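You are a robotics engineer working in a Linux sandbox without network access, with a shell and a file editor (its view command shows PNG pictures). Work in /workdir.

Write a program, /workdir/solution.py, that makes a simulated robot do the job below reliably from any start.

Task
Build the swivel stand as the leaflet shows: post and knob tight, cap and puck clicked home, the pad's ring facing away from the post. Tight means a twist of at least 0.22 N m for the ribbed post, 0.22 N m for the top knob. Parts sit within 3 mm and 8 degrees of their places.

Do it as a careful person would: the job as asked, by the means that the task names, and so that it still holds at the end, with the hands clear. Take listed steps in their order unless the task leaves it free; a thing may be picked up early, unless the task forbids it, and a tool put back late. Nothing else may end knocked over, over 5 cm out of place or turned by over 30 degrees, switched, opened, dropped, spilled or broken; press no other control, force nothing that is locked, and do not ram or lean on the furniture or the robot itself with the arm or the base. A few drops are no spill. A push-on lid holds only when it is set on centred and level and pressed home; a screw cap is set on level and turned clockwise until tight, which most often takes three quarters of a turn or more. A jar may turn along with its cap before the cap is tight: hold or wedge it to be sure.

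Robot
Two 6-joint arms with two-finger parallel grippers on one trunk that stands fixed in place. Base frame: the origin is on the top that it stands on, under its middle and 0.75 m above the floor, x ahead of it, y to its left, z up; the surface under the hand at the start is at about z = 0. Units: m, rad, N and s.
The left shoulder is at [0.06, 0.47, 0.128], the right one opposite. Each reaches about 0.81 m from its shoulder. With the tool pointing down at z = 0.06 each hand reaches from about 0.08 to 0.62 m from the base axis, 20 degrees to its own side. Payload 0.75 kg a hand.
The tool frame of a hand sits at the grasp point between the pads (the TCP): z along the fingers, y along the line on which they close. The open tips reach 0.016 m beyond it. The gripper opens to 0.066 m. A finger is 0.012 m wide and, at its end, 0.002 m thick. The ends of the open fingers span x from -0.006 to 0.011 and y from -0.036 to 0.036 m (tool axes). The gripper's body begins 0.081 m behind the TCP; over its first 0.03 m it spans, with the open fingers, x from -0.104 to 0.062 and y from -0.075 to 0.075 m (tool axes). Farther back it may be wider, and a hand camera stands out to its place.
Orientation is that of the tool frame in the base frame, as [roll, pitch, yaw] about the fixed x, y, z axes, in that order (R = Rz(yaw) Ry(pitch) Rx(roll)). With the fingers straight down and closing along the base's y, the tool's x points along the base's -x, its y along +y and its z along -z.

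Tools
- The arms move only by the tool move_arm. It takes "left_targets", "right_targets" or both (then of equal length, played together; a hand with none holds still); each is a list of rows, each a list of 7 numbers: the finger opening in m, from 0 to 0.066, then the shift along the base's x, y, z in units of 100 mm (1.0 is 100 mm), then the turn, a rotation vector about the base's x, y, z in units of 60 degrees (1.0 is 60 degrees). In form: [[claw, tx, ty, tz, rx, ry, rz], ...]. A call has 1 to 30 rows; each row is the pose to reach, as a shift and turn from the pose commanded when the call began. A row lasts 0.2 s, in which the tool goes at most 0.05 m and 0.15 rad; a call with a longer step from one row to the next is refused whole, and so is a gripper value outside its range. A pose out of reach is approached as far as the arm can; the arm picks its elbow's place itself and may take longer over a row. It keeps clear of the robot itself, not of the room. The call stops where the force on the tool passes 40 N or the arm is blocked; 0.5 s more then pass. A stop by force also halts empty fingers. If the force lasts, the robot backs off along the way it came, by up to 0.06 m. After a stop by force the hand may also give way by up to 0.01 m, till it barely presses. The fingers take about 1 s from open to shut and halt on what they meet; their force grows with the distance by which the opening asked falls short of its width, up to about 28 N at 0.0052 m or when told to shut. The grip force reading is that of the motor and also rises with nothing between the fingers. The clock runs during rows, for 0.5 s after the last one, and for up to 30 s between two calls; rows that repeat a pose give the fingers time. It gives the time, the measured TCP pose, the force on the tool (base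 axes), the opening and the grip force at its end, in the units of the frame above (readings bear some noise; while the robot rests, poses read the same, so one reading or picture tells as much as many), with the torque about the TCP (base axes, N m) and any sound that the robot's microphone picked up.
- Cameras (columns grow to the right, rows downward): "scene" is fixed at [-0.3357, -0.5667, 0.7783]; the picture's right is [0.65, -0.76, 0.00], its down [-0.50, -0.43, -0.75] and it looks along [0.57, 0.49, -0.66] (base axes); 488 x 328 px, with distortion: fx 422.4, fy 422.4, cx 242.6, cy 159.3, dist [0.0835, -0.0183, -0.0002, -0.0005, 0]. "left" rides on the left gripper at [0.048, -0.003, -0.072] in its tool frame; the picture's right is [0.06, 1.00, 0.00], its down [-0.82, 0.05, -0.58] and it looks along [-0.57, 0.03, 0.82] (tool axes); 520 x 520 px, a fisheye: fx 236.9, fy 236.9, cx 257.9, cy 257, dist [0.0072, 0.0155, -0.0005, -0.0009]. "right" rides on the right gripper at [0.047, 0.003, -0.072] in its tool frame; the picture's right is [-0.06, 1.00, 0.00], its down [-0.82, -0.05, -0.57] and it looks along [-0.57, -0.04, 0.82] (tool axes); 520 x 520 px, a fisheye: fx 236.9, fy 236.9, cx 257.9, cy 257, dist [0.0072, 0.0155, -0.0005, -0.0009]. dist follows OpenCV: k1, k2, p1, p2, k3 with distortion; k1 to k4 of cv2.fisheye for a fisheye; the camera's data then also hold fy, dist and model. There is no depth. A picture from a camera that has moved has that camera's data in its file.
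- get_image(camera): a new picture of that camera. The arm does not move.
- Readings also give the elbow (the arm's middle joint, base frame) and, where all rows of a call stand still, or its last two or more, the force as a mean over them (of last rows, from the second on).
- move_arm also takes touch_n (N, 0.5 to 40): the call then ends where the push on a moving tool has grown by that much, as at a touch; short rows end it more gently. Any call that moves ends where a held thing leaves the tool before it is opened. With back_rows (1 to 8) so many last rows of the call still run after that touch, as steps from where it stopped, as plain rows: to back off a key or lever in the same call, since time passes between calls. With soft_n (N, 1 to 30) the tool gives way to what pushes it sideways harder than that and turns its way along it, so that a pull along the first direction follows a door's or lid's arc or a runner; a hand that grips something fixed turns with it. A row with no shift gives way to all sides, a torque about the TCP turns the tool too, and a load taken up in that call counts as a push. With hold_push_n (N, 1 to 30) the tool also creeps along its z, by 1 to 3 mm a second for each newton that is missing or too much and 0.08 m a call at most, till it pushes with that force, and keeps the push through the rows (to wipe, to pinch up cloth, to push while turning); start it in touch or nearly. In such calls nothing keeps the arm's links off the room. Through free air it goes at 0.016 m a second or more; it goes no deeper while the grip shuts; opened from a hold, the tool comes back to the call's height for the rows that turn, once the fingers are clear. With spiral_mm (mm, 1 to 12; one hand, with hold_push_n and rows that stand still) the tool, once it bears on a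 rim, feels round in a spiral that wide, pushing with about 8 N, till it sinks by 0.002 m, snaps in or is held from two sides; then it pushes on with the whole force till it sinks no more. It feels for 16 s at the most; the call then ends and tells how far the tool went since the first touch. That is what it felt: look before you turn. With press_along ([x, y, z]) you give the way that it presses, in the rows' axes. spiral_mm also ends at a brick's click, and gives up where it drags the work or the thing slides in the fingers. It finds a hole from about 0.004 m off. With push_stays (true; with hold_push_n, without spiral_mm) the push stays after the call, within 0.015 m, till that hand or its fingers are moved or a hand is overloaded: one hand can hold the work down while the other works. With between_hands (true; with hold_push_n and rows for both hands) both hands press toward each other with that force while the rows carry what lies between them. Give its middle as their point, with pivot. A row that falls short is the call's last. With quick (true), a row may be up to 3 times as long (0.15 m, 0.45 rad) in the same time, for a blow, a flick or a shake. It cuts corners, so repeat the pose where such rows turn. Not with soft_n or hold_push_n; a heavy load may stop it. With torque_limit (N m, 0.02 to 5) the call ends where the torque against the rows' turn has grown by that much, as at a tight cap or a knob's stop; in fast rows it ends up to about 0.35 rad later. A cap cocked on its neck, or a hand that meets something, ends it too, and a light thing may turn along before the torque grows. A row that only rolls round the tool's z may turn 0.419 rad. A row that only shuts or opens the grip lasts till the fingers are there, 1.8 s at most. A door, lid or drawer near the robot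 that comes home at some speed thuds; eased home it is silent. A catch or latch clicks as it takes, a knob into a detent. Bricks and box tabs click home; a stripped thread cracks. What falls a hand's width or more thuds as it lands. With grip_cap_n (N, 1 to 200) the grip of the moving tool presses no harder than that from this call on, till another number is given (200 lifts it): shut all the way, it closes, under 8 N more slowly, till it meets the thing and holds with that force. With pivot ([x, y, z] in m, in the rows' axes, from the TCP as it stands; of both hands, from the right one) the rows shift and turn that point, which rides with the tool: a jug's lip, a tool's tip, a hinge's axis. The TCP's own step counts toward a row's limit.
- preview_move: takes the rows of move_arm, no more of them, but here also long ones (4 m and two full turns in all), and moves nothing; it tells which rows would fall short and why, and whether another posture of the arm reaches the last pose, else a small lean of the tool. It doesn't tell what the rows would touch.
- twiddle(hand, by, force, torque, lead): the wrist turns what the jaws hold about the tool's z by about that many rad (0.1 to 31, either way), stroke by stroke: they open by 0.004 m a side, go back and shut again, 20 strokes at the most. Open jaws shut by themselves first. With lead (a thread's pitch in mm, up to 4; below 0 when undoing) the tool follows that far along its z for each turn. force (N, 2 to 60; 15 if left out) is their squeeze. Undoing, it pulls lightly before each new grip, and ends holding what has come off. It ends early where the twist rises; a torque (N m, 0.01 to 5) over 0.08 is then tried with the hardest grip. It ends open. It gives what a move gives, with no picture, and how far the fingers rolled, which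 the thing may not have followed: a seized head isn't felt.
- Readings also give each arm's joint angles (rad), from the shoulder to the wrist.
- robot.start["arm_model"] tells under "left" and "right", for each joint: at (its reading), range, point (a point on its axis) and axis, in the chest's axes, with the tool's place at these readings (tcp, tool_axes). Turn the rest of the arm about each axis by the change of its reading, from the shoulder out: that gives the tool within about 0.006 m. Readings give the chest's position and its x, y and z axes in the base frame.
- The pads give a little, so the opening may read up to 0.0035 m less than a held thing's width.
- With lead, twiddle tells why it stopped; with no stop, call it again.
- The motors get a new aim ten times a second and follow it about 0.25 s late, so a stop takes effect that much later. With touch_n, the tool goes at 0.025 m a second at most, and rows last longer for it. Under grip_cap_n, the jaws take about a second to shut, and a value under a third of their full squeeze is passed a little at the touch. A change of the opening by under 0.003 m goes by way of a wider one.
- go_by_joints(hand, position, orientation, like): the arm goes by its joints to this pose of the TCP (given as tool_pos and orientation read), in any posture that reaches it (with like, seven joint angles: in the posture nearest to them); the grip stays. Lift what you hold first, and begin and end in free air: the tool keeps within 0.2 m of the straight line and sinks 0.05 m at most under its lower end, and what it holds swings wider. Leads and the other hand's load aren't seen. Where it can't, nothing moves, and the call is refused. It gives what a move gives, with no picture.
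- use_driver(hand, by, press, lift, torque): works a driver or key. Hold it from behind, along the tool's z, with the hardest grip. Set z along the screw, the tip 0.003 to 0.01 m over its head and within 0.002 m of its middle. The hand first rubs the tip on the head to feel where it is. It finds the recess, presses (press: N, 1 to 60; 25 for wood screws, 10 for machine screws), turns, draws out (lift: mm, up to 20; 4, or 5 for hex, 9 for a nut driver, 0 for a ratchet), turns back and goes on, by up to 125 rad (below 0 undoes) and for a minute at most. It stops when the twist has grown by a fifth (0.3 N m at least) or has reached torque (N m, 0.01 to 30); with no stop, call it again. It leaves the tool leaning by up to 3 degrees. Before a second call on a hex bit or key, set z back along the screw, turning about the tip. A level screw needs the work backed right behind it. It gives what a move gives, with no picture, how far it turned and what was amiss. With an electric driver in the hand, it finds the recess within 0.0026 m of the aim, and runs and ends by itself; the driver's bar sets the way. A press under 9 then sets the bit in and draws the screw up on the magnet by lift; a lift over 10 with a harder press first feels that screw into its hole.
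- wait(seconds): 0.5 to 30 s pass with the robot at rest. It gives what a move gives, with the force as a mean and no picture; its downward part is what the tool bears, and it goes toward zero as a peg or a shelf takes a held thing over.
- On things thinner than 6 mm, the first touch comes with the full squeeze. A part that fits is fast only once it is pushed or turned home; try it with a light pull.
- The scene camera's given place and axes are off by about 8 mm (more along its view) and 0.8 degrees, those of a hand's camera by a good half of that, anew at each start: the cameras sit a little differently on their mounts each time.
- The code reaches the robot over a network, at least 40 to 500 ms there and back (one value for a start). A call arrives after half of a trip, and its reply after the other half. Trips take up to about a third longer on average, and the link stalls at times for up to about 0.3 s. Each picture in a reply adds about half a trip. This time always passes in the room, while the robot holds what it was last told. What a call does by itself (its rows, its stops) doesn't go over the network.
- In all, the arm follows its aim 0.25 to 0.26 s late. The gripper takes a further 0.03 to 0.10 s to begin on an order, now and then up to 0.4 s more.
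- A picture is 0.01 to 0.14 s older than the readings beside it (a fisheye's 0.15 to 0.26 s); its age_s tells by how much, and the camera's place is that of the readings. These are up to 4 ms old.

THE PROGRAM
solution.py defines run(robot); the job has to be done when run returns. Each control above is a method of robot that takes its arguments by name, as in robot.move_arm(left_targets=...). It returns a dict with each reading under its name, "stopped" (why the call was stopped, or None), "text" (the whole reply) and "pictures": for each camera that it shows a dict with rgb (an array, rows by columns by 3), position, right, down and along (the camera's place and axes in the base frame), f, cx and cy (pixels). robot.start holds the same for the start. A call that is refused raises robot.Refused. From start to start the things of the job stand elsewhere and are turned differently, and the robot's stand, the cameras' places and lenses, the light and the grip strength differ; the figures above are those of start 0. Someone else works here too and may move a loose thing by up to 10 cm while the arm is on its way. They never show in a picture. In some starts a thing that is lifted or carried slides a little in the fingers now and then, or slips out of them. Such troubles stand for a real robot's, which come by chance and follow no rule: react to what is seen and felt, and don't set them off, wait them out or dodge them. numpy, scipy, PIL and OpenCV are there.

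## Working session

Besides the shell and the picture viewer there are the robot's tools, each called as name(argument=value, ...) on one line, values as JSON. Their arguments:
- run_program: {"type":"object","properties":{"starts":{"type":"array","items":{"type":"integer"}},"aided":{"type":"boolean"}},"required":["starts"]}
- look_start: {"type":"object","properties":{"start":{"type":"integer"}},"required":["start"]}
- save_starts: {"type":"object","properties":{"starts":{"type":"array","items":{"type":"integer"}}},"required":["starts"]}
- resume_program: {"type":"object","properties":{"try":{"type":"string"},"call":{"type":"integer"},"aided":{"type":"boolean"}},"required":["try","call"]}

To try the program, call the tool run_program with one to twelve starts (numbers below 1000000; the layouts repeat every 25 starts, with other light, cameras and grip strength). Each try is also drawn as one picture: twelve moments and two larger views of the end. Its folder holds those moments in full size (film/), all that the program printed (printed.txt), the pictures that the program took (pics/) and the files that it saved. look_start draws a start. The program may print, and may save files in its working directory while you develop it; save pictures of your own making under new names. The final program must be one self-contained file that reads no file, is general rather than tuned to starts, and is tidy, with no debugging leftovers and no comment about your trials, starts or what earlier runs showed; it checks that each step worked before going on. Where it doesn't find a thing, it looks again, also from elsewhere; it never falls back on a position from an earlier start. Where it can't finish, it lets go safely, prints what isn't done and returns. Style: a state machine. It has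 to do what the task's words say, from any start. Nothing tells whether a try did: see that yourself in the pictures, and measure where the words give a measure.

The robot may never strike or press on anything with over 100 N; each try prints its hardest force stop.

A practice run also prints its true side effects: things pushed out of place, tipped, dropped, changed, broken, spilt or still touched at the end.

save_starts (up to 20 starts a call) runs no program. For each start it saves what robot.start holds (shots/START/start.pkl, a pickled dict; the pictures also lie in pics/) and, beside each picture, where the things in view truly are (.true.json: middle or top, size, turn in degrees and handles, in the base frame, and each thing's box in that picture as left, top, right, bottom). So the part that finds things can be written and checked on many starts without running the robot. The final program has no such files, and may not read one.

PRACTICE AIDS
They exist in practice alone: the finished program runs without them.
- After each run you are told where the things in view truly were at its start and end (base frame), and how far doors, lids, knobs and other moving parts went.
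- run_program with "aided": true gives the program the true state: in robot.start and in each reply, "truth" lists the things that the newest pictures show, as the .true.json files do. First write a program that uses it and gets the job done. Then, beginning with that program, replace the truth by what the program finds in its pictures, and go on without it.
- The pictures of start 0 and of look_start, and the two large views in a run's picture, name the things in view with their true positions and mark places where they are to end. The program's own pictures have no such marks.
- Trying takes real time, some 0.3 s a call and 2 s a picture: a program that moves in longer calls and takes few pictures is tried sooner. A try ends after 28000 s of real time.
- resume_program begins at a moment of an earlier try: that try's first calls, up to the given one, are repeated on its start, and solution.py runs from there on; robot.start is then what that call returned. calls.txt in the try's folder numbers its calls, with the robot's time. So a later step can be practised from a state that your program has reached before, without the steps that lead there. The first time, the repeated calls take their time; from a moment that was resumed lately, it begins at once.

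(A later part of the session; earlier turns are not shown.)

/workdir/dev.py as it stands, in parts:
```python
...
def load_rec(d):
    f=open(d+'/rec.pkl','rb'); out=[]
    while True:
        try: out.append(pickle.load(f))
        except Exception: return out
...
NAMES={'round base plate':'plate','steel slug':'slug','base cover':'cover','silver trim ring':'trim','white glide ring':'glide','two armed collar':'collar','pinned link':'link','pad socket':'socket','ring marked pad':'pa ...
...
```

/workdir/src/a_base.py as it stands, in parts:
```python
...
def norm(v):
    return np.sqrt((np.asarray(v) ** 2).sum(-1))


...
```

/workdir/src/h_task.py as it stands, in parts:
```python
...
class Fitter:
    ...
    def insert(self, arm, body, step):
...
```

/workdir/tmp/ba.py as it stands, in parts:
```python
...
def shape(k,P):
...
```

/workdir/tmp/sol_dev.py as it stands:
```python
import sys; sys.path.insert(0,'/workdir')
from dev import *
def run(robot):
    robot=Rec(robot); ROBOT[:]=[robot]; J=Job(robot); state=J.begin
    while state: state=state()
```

View /workdir/start0/pics/000_scene.png

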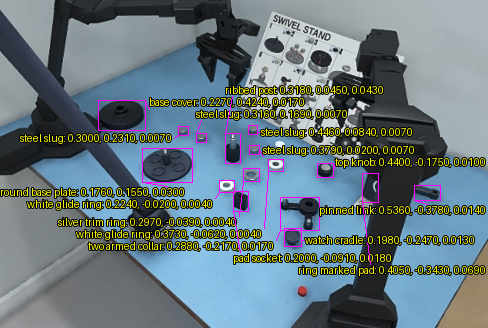

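```bash
cd /workdir && cp tmp/sol_dev.py solution.py && grep -v "roll\|      look" runs/014_start5/notes.txt | cut -c1-200 | tail -70; cat tmp/j.py tmp/t.py
```

```text
[61] pick cap left lean 0.0 width 0.017 off [-0.51 -0.35 -1.19  1.72 -4.47 -0.59]
[63]    in hand 0.801 [-0.54  0.06 -1.42  1.9  -4.65 -0.02]
[70]    set down 0.936 None
[70] CHECKPOINT plan
[74] pick plate left lean 0.0 width 0.021 off [-0.17  0.22 -1.02  3.07  3.54 -1.08]
[76]    in hand 0.721 [  0.11  -0.11  -1.29   1.41   1.36 -13.05]
[83]    set down 0.868 est-true [1.6 0.1 0. ] tilt 0.0/0
[83] CHECKPOINT plan
[88] pick slug right lean 0.0 width 0.027 off [-0.13  0.53 -0.2   2.22  0.32 -1.91]
[90]    in hand 0.511 [ 0.02  0.03 -0.17  0.12  2.34 -0.01]
[90] CHECKPOINT fit
[99]    peck [0.54 0.46 7.93] [0.66 0.86 5.45] entry 4.5 F [-1.7, -3.3, 8.1]
[107]    peck [ 0.62  1.18 11.14] [-0.39 -0.75  2.14] entry 4.5 F [-1.0, -1.8, 1.1]
[112]    seen 0.562 [-0.07 -0.17  0.15 11.05 -2.2   0.05] ([0.206, 0.015, 0.015], [0.008, 0.022], -83.0, 0)
[112] CHECKPOINT plan
[122] pick slug left lean 0.0 width 0.027 off [ -0.25   1.61  -0.68   0.55 -18.31  -3.77]
[124]    in hand 0.586 [ -0.2    0.14  -1.    -4.45 -15.98  -0.06]
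[124] CHECKPOINT fit
[133]    peck [ 0.52 -0.87  8.06] [-0.47  1.13  1.21] entry 4.5 F [-0.6, 6.4, 6.5]
[138]    seen 0.832 [ -0.11   0.1    0.07 -13.92  -4.41   0.08] ([0.152, 0.017, 0.015], [0.008, 0.022], 125.0, 0)
[138] CHECKPOINT plan
[143] pick slug left lean 0.0 width 0.026 off [-0.35 -0.54 -1.07 -2.7   0.63  0.29]
[145]    in hand 0.606 [ -0.31  -0.08  -1.26   0.88 -11.86  -0.  ]
[145] CHECKPOINT fit
[156]    peck [ 0.26 -1.81 10.35] [-0.33 -1.89  5.6 ] entry 4.5 F [-1.2, 5.1, 6.1]
[160]    peck [ 0.56 -0.81  9.33] [0.3  0.28 1.4 ] entry 4.5 F [0.0, 4.8, 3.0]
[165]    seen 0.728 [ 0.1   0.02  0.46 -7.42  3.96  0.02] ([0.152, -0.038, 0.015], [0.008, 0.022], -73.0, 0)
[165] CHECKPOINT plan
[171] pick slug left lean 0.0 width 0.027 off [-0.51 -0.17  0.2  -0.96 -8.82  0.48]
[173]    in hand 0.537 [-0.31  0.07  0.22 -5.53  0.97  0.02]
[173] CHECKPOINT fit
[187]    peck [ 0.09 -0.61  4.9 ] [-0.17 -0.14  4.07] entry 4.5 F [-1.9, 5.4, 6.6]
[195]    peck [ 1.27 -3.8  23.01] [ 0.57 -1.59  4.95] entry 4.5 F [1.0, -1.7, 10.3]
[204]    peck [ 1.38 -3.55 20.63] [-0.49  1.12  1.55] entry 4.5 F [-0.8, 3.3, 3.9]
[209]    seen 0.665 [-0.02  0.22  0.03 -3.61  5.41  0.01] ([0.206, -0.038, 0.015], [0.008, 0.022], -45.0, 0)
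[209] CHECKPOINT plan
[213] pick cover left lean 0.0 width 0.037 off [ -1.18  -0.03  -0.97   2.07  -3.84 -10.43]
[215]    in hand 0.824 [-1.23 -0.02 -0.68  0.72 -8.99 -0.39]
[215] CHECKPOINT fit
[226]    peck [ 0.16 -1.29 28.01] [-0.66  1.13 19.34] entry 24 F [-1.1, 5.0, 1.0]
[228]    down [-0.23 -0.1  -1.04] F [0.8, -3.5, 10.2]
[232]    seen 0.92 [-0.25 -0.12 -0.82 -8.34  5.28  0.04] ([0.179, -0.011, 0.022], [0.005, 0.039], 142.0, 0)
[232] CHECKPOINT plan
[238] pick trim left lean 0.0 width 0.041 off [1.19 0.4  0.77 3.56 3.29 7.05]
[240]    in hand 0.865 [ 0.13 -0.1   0.61  7.73 -9.68 -0.17]
[240] CHECKPOINT fit
[246]    peck [ 0.16 -1.47 15.44] [-0.39  0.24  0.77] entry 6.5 F [0.0, 3.2, 1.8]
[248]    down [-0.39 -0.43 -0.02] F [0.1, -0.1, 4.7]
[252]    seen 0.544 [-0.1  -0.29  0.37 -3.26  2.01  0.03] ([0.179, -0.012, 0.043], [0.039, 0.047], -132.0, 0)
[252] CHECKPOINT plan
[258] pick post left lean 20.0 width 0.038 off [-0.95  0.76 -1.39 -6.13 -8.41  0.87]
[260]    in hand 0.561 [-0.06  0.1  -1.58 -3.04 -5.47 -1.87]
[267]    set down 0.902 est-true [ 2.8 -0.2  0. ] tilt 0.0/0
[267] CHECKPOINT plan
[272] pick post left lean 0.0 width 0.038 off [ 0.59 -0.63 -0.68 -7.23 -3.96 -3.14]
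[274]    in hand 0.679 [ 0.29  0.11 -1.   -2.14 -0.6   0.06]
[274] CHECKPOINT fit
[279]    peck [ 0.33 -0.41 19.19] [-0.21  0.6   6.81] entry 13 F [1.4, -1.1, 1.6]
[281]    down [ 0.   -0.48  3.67] F [2.1, -2.3, 10.6]
[334]       twist [0.77, 0.77, 0.78] ([0.18, -0.014, 0.09], [0.047, 0.133], 70.0, 0) -101.0
[338]    seen 0.674 [ 0.37 -0.67  0.44  1.75  2.33 -0.04] ([0.18, -0.014, 0.09], [0.047, 0.133], 70.0, 0)
[338] CHECKPOINT plan
[344] pick glide right lean 0.0 width 0.037 off [-1.24 -0.44 -0.95  1.39 -2.06  4.82]
[346]    in hand 0.747 [ -1.62  -0.23  -1.16   8.78 -13.41   0.23]
[346] CHECKPOINT fit
[354]    peck [-0.38  0.23 26.62] [-0.66 -0.31 26.31] entry 32 F [-0.1, -1.0, 1.1]
[356]    down [-0.19  0.62 -0.04] F [0.5, 2.5, 11.5]
[360]    seen 0.702 [-0.35 -0.17  0.18 22.36 -3.86 -0.07] ([0.18, -0.014, 0.091], [0.087, 0.095], -109.0, 0)
[360] CHECKPOINT plan
[367]       TEXT stopped in row 2 (right hand): the force on the tool passed its limit at 40 N (the readings are from after the stop); the commanded pose is now the measured one
import sys; sys.path.insert(0,'/workdir')
from dev import *
np.set_printoptions(precision=1)
def aims(d):
    L=load_rec(d); A={}; out=[]
    for k,name,kw,r in L:
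        if name=='go_by_joints': A[kw['hand']]=pose(kw['position'],Rotation.from_euler('xyz',kw['orientation']).as_matrix())
        if name=='move_arm':
            for h in HANDS:
                if h+'_targets' in kw:
                    rows=np.array(kw[h+'_targets']); w=rows[-1]; A[h]=nudged(A[h],np.r_[w[1:4]/10,w[4:]*60*DEG])
                    out.append((k,h,len(rows),joints_for(h,A[h]),joints_for(h,readpose(r,h)),r))
    return out
if __name__=='__main__':
    d,a,b=sys.argv[1],int(sys.argv[2]),int(sys.argv[3]); last={}
    for k,h,n,aim,q,r in aims('runs/'+d):
        if a<=k<=b and h in last:
            la,lq=last[h]; print(k,n,'daim',(aim-la)[:5]*1e3,'dq',(q-lq)[:5]*1e3,'aim-q',(aim-q)[:5]*1e3,'dp',(forward(h,q)-forward(h,lq))[:3,3]*1e3,'F',r[h+'_force'])
        last[h]=aim,q
    print(q)
import sys; sys.path.insert(0,'/workdir')
from dev import *
D=sorted(glob.glob(f'runs/{sys.argv[1]}_*')); t0=min(os.path.getmtime(d+'/solution.py') for d in D)
for d in D:
    L=load_rec(d); clock={}; c=0
    for k,n,kw,r in L: c=r.get('clock',c); clock[k]=c
    ck=sorted((int(f.split('_')[-1][:-4]),os.path.getmtime(f)-t0) for f in glob.glob(d+'/ck_*'))
    print(d,sum(n=='get_image' for k,n,kw,r in L),' '.join(f'{k}:{clock[k]:.0f}s@{t:.0f}' for k,t in ck[::3]+[(L[-1][0],os.path.getmtime(d+'/rec.pkl')-t0)]),'film',round(os.path.getmtime(d+'/film.png')-t0))
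```

```bash
cd /workdir && ls runs/014_start5 runs/014_start5/film pics runs/002_start1 runs/002_start1/pics | head -100; python3 -c "
import json
d=json.load(open('shots/5/pics/000_scene.true.json'))
print(d.keys())
for t in d['things']: print(t)
" | cut -c1-330
```

```text
pics:

runs/002_start1:
pics

runs/002_start1/pics:
000_left.json
000_left.png
000_right.json
000_right.png
000_scene.json
000_scene.png

runs/014_start5:
calls.txt
ck_112.pkl
ck_124.pkl
ck_138.pkl
ck_145.pkl
ck_165.pkl
ck_173.pkl
ck_209.pkl
ck_215.pkl
ck_232.pkl
ck_240.pkl
ck_252.pkl
ck_267.pkl
ck_274.pkl
ck_338.pkl
ck_346.pkl
ck_360.pkl
ck_37.pkl
ck_54.pkl
ck_70.pkl
ck_83.pkl
ck_90.pkl
film
film.png
looks.pkl
notes.txt
pics
printed.txt
rec.pkl
solution.py

runs/014_start5/film:
00_0s.png
01_26s.png
02_54s.png
03_95s.png
04_123s.png
05_155s.png
06_197s.png
07_246s.png
08_308s.png
09_363s.png
10_450s.png
11_552s.png
dict_keys(['time_s', 'things'])
{'name': 'round base plate', 'centre': [0.202, 0.157, 0.03], 'size': [0.132, 0.132, 0.06], 'yaw': -74.0, 'tilt': 0, 'foot_top_z': [0.0, 0.06], 'box': [169, 129, 214, 160]}
{'name': 'steel slug', 'centre': [0.447, 0.262, 0.007], 'size': [0.028, 0.028, 0.014], 'yaw': -30.0, 'tilt': 0, 'foot_top_z': [0.0, 0.014], 'box': [246, 98, 249, 107]}
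{'name': 'steel slug', 'centre': [0.433, 0.162, 0.007], 'size': [0.028, 0.028, 0.014], 'yaw': 156.0, 'tilt': 0, 'foot_top_z': [0.0, 0.014]}
{'name': 'steel slug', 'centre': [0.35, -0.136, 0.007], 'size': [0.028, 0.028, 0.014], 'yaw': -99.0, 'tilt': 0, 'foot_top_z': [0.0, 0.014], 'box': [280, 187, 291, 199]}
{'name': 'steel slug', 'centre': [0.394, 0.298, 0.007], 'size': [0.028, 0.028, 0.014], 'yaw': 3.0, 'tilt': 0, 'foot_top_z': [0.0, 0.014], 'box': [226, 97, 235, 105]}
{'name': 'base cover', 'centre': [0.243, 0.46, 0.017], 'size': [0.132, 0.132, 0.034], 'yaw': -144.0, 'tilt': 0, 'foot_top_z': [0.0, 0.034], 'box': [151, 74, 191, 101]}
{'name': 'silver trim ring', 'centre': [0.296, -0.02, 0.004], 'size': [0.042, 0.04, 0.008], 'yaw': -103.0, 'tilt': 0, 'foot_top_z': [0.0, 0.008]}
{'name': 'white glide ring', 'centre': [0.223, -0.097, 0.004], 'size': [0.039, 0.037, 0.008], 'yaw': -125.0, 'tilt': 0, 'foot_top_z': [0.0, 0.008], 'box': [226, 194, 234, 207]}
{'name': 'white glide ring', 'centre': [0.423, 0.029, 0.004], 'size': [0.039, 0.037, 0.008], 'yaw': 107.0, 'tilt': 0, 'foot_top_z': [0.0, 0.008]}
{'name': 'two armed collar', 'centre': [0.148, -0.261, 0.017], 'size': [0.079, 0.1, 0.034], 'yaw': -80.0, 'tilt': 0, 'foot_top_z': [0.0, 0.034], 'box': [218, 246, 259, 288]}
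{'name': 'pinned link', 'centre': [0.504, -0.349, 0.014], 'size': [0.11, 0.021, 0.028], 'yaw': 113.0, 'tilt': 0, 'foot_top_z': [0.0, 0.028], 'box': [372, 216, 417, 251]}
{'name': 'pad socket', 'centre': [0.259, -0.164, 0.018], 'size': [0.032, 0.02, 0.036], 'yaw': -98.0, 'tilt': 0, 'foot_top_z': [0.0, 0.036], 'box': [261, 202, 265, 220]}
{'name': 'ring marked pad', 'centre': [0.405, -0.343, 0.069], 'size': [0.086, 0.008, 0.123], 'yaw': -90.0, 'tilt': 0, 'foot_top_z': [0.007, 0.13], 'box': [343, 200, 379, 256]}
{'name': 'watch cradle', 'centre': [0.297, -0.396, 0.013], 'size': [0.036, 0.036, 0.026], 'yaw': -110.0, 'tilt': 0, 'foot_top_z': [0.0, 0.026], 'box': [319, 274, 337, 293]}
{'name': 'ribbed post', 'centre': [0.149, 0.296, 0.043], 'size': [0.039, 0.039, 0.086], 'yaw': 114.0, 'tilt': 0, 'foot_top_z': [0.0, 0.086], 'box': [151, 100, 166, 127]}
{'name': 'top knob', 'centre': [0.428, -0.154, 0.01], 'size': [0.038, 0.038, 0.02], 'yaw': -133.0, 'tilt': 0, 'foot_top_z': [0.0, 0.02], 'box': [308, 180, 323, 196]}
```

```bash
cd /workdir && export OPENBLAS_NUM_THREADS=1 && cat > tmp/lf.py <<'E'
import sys; sys.path.insert(0,'/workdir')
from dev import *
best=[]
for d in sorted(glob.glob('runs/00[4-9]_*')):
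    for f in sorted(glob.glob(d+'/pics/*left.png')+glob.glob(d+'/pics/*right.png')+glob.glob(d+'/*.png')):
        im=cv2.imread(f)
        if im.shape[0]!=520: continue
        w=((im[...,2]>170)&(im[...,0]>150)).mean(); best.append((w,f))
print(sorted(best)[::-1][:6])
E
python3 tmp/lf.py; cat runs/014_start5/printed.txt | cut -c1-250 | tail -40
```

```text
[(np.float64(0.4137352071005917), 'runs/006_start5/pics/003_right.png'), (np.float64(0.34953772189349114), 'runs/006_start5/pics/006_right.png'), (np.float64(0.349375), 'runs/006_start5/pics/013_right.png'), (np.float64(0.3116383136094675), 'runs/006_start5/pics/008_right.png'), (np.float64(0.2963498520710059), 'runs/007_start13/pics/108_left.png'), (np.float64(0.2716050295857988), 'runs/007_start13/pics/000_left.png')]
Traceback (most recent call last):
  File "solution.py", line 5, in run
    while state: state=state()
                       ~~~~~^^
  File "/workdir/src/i_job.py", line 62, in take
    self.pick(move.arm, move.body, move.tool)
    ~~~~~~~~~^^^^^^^^^^^^^^^^^^^^^^^^^^^^^^^^
  File "/workdir/src/h_task.py", line 123, in pick
    arm.settle(body.T @ tool, PINCH, 1.2 * MM, 1.0 * MM)
    ~~~~~~~~~~^^^^^^^^^^^^^^^^^^^^^^^^^^^^^^^^^^^^^^^^^^
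  File "/workdir/src/d_arm.py", line 158, in settle
    self.follow([self.q + self.trim(self.q, T, point, level * 0.2 * MM / within)], rest=1)
    ~~~~~~~~~~~^^^^^^^^^^^^^^^^^^^^^^^^^^^^^^^^^^^^^^^^^^^^^^^^^^^^^^^^^^^^^^^^^^^^^^^^^^^
  File "/workdir/src/d_arm.py", line 106, in follow
    self.send(aims, pace, rest)
    ~~~~~~~~~^^^^^^^^^^^^^^^^^^
  File "/workdir/src/d_arm.py", line 80, in send
    self.play(np.stack([np.interp(marks, times, column) for column in aims.T], 1))
    ~~~~~~~~~^^^^^^^^^^^^^^^^^^^^^^^^^^^^^^^^^^^^^^^^^^^^^^^^^^^^^^^^^^^^^^^^^^^^^
  File "/workdir/src/d_arm.py", line 91, in play
    raise Setback(f"the {self.hand} arm stopped: {self.reply['stopped']}")
dev.Setback: the right arm stopped: stopped in row 2 (right hand): the force on the tool passed its limit at 40 N (the readings are from after the stop); the commanded pose is now the measured one
```

View /workdir/runs/014_start5/film.png

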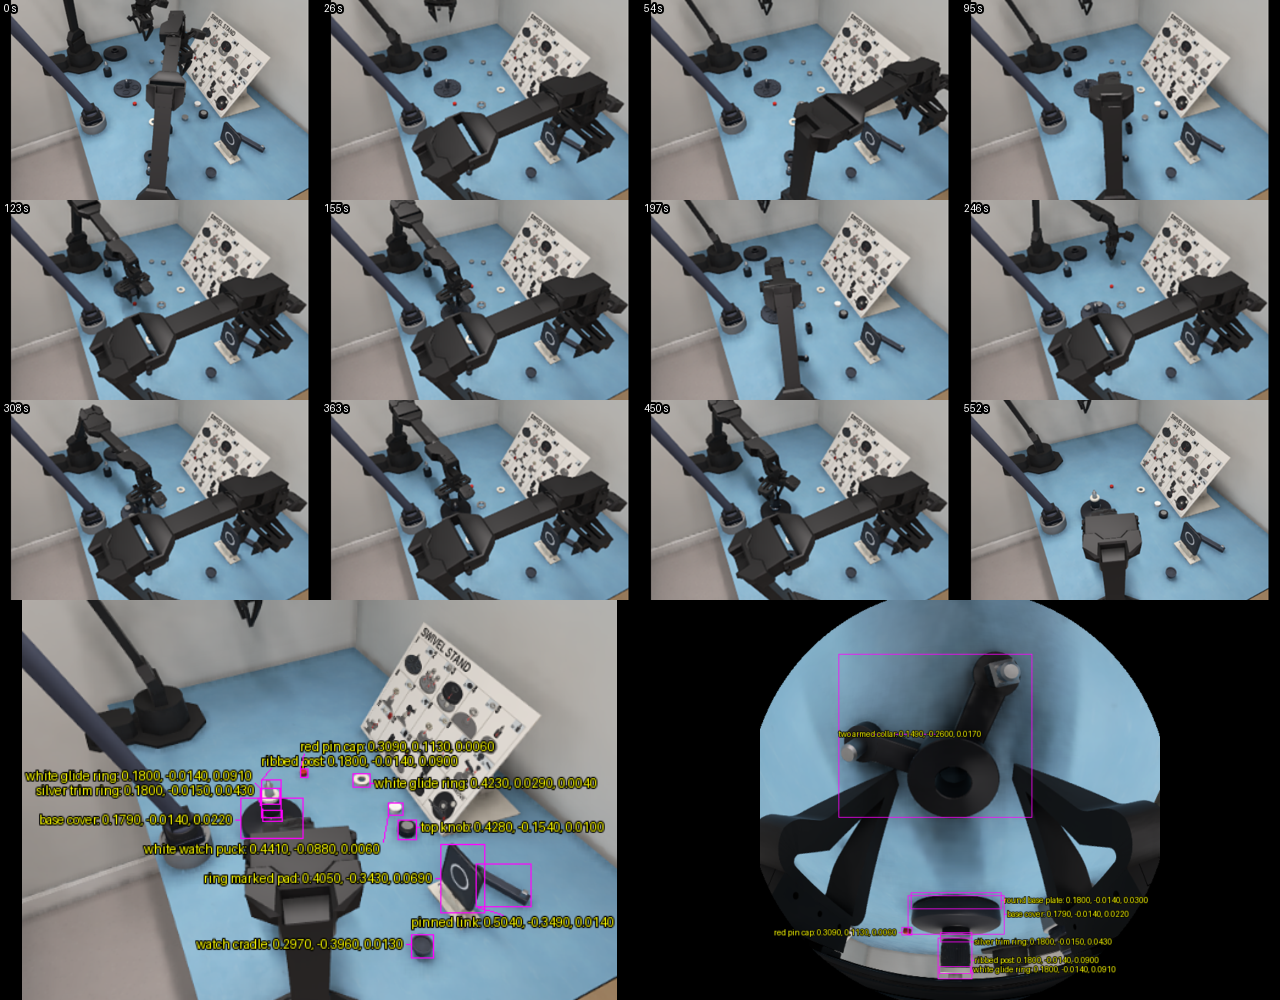

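```bash
cd /workdir && python3 -c "
import cv2,numpy as np
ims=[cv2.resize(cv2.imread(f'runs/006_start5/pics/{n}_right.png'),None,fx=1.5,fy=1.5,interpolation=cv2.INTER_CUBIC)[::-1,::-1] for n in ('003','006','013','008')]
cv2.imwrite('tmp/a.png',np.vstack([np.hstack(ims[:2]),np.hstack(ims[2:])]))"
```

```text
(no output)
```

View /workdir/tmp/a.png

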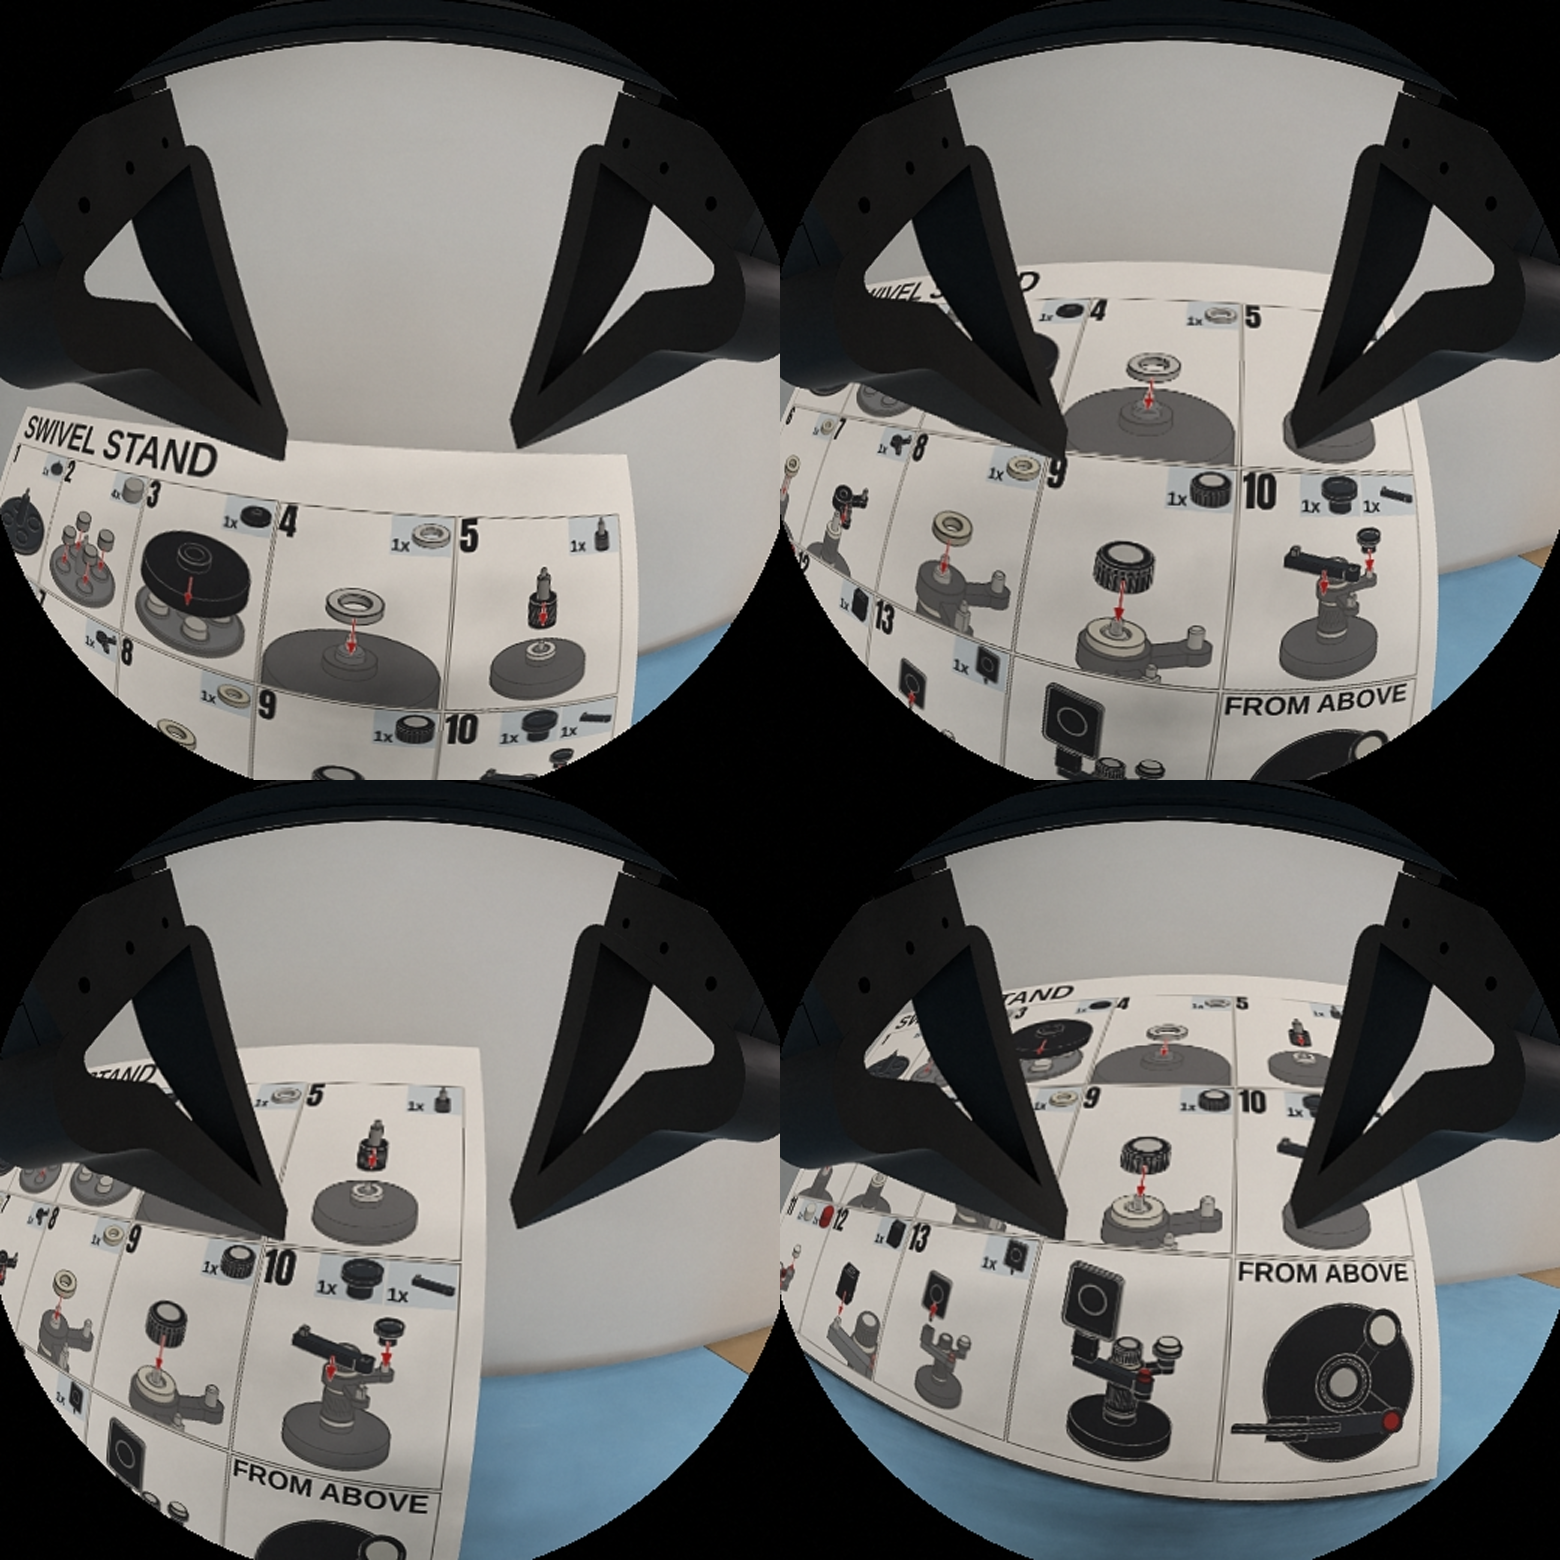

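```bash
cd /workdir && export OPENBLAS_NUM_THREADS=1 && cat > tmp/ev.py <<'E'
import sys; sys.path.insert(0,'/workdir')
from dev import *
# things whose true place changed while no hand held them
for d in sorted(sum((glob.glob(f'runs/{a}*') for a in sys.argv[1:]),[])):
    if not os.path.exists(d+'/rec.pkl'): continue
    L=load_rec(d); last={}; hands={}; out=[]; clock=0
    for k,name,kw,r in L:
        prev=dict(hands); clock=r.get('clock',clock)
        for h in HANDS:
            if h+'_tool_pos' in r: hands[h]=(np.array(r[h+'_tool_pos']),r[h+'_grasp_force'])
        T=r.get('truth') or []
        for t in T:
            c=np.array(t['centre']); n=t['name']; P=last.setdefault(n,[]); cnt={'steel slug':4,'white glide ring':2}.get(n,1)
            now=[np.array(u['centre']) for u in T if u['name']==n]
            free=[i for i,p in enumerate(P) if norm(p-c)<0.003 or min(norm(p-x) for x in now)>0.003]
            i=min(free,key=lambda i:norm(P[i]-c),default=None)
            inhand=any(norm(p-c)<0.06 and f>3 for p,f in hands.values())
            if i is None or (norm(P[i]-c)>0.01 and len(P)<cnt and not inhand): P.append(c); continue
            if norm(P[i]-c)>0.02 and not inhand: out.append(f'   call {k} t={clock:.0f} {NAMES.get(n,n)} {P[i].round(3).tolist()}->{c.tolist()} tilt {t["tilt"]} hand {min(norm(p-P[i]) for p,f in hands.values()):.2f}')
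            P[i]=c
    print(d,len(L),'calls'); print('\n'.join(out[:8])) if out else 0
E
python3 tmp/ev.py 01 009 008; grep -h TEXT runs/01*/notes.txt | cut -d']' -f2 | cut -c1-150 | sed 's/[0-9.]\+/N/g' | sort | uniq -c | sort -rn | head
```

```text
runs/008_start1 189 calls
runs/008_start2 168 calls
runs/008_start3 180 calls
runs/008_start6 155 calls
runs/009_start4 21 calls
runs/009_start7 299 calls
runs/010_start0 185 calls
runs/010_start13 129 calls
runs/010_start5 105 calls
runs/011_start0 43 calls
runs/012_start0 84 calls
runs/013_start0 196 calls
runs/013_start13 132 calls
runs/013_start5 153 calls
   call 54 t=119 collar [0.148, -0.261, 0.017]->[0.111, -0.305, 0.017] tilt 0 hand 0.35
runs/014_start0 177 calls
   call 175 t=257 slug [0.3, 0.231, 0.007]->[0.274, 0.187, 0.007] tilt 0 hand 0.04
runs/014_start13 369 calls
runs/014_start5 368 calls
runs/015_start0 174 calls
runs/015_start13 174 calls
   call 8 t=17 plate [0.256, 0.081, 0.03]->[0.216, 0.091, 0.03] tilt 0 hand 0.14
   call 9 t=19 plate [0.216, 0.091, 0.03]->[0.174, 0.103, 0.03] tilt 0 hand 0.13
runs/015_start5 174 calls
      1        TEXT stopped in row N (right hand): the force on the tool passed its limit at N N (the readings are from after the stop); the commanded pose i
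      1        TEXT stopped in row N (left hand): the force on the tool passed its limit at N N (the readings are from after the stop); the commanded pose is
```

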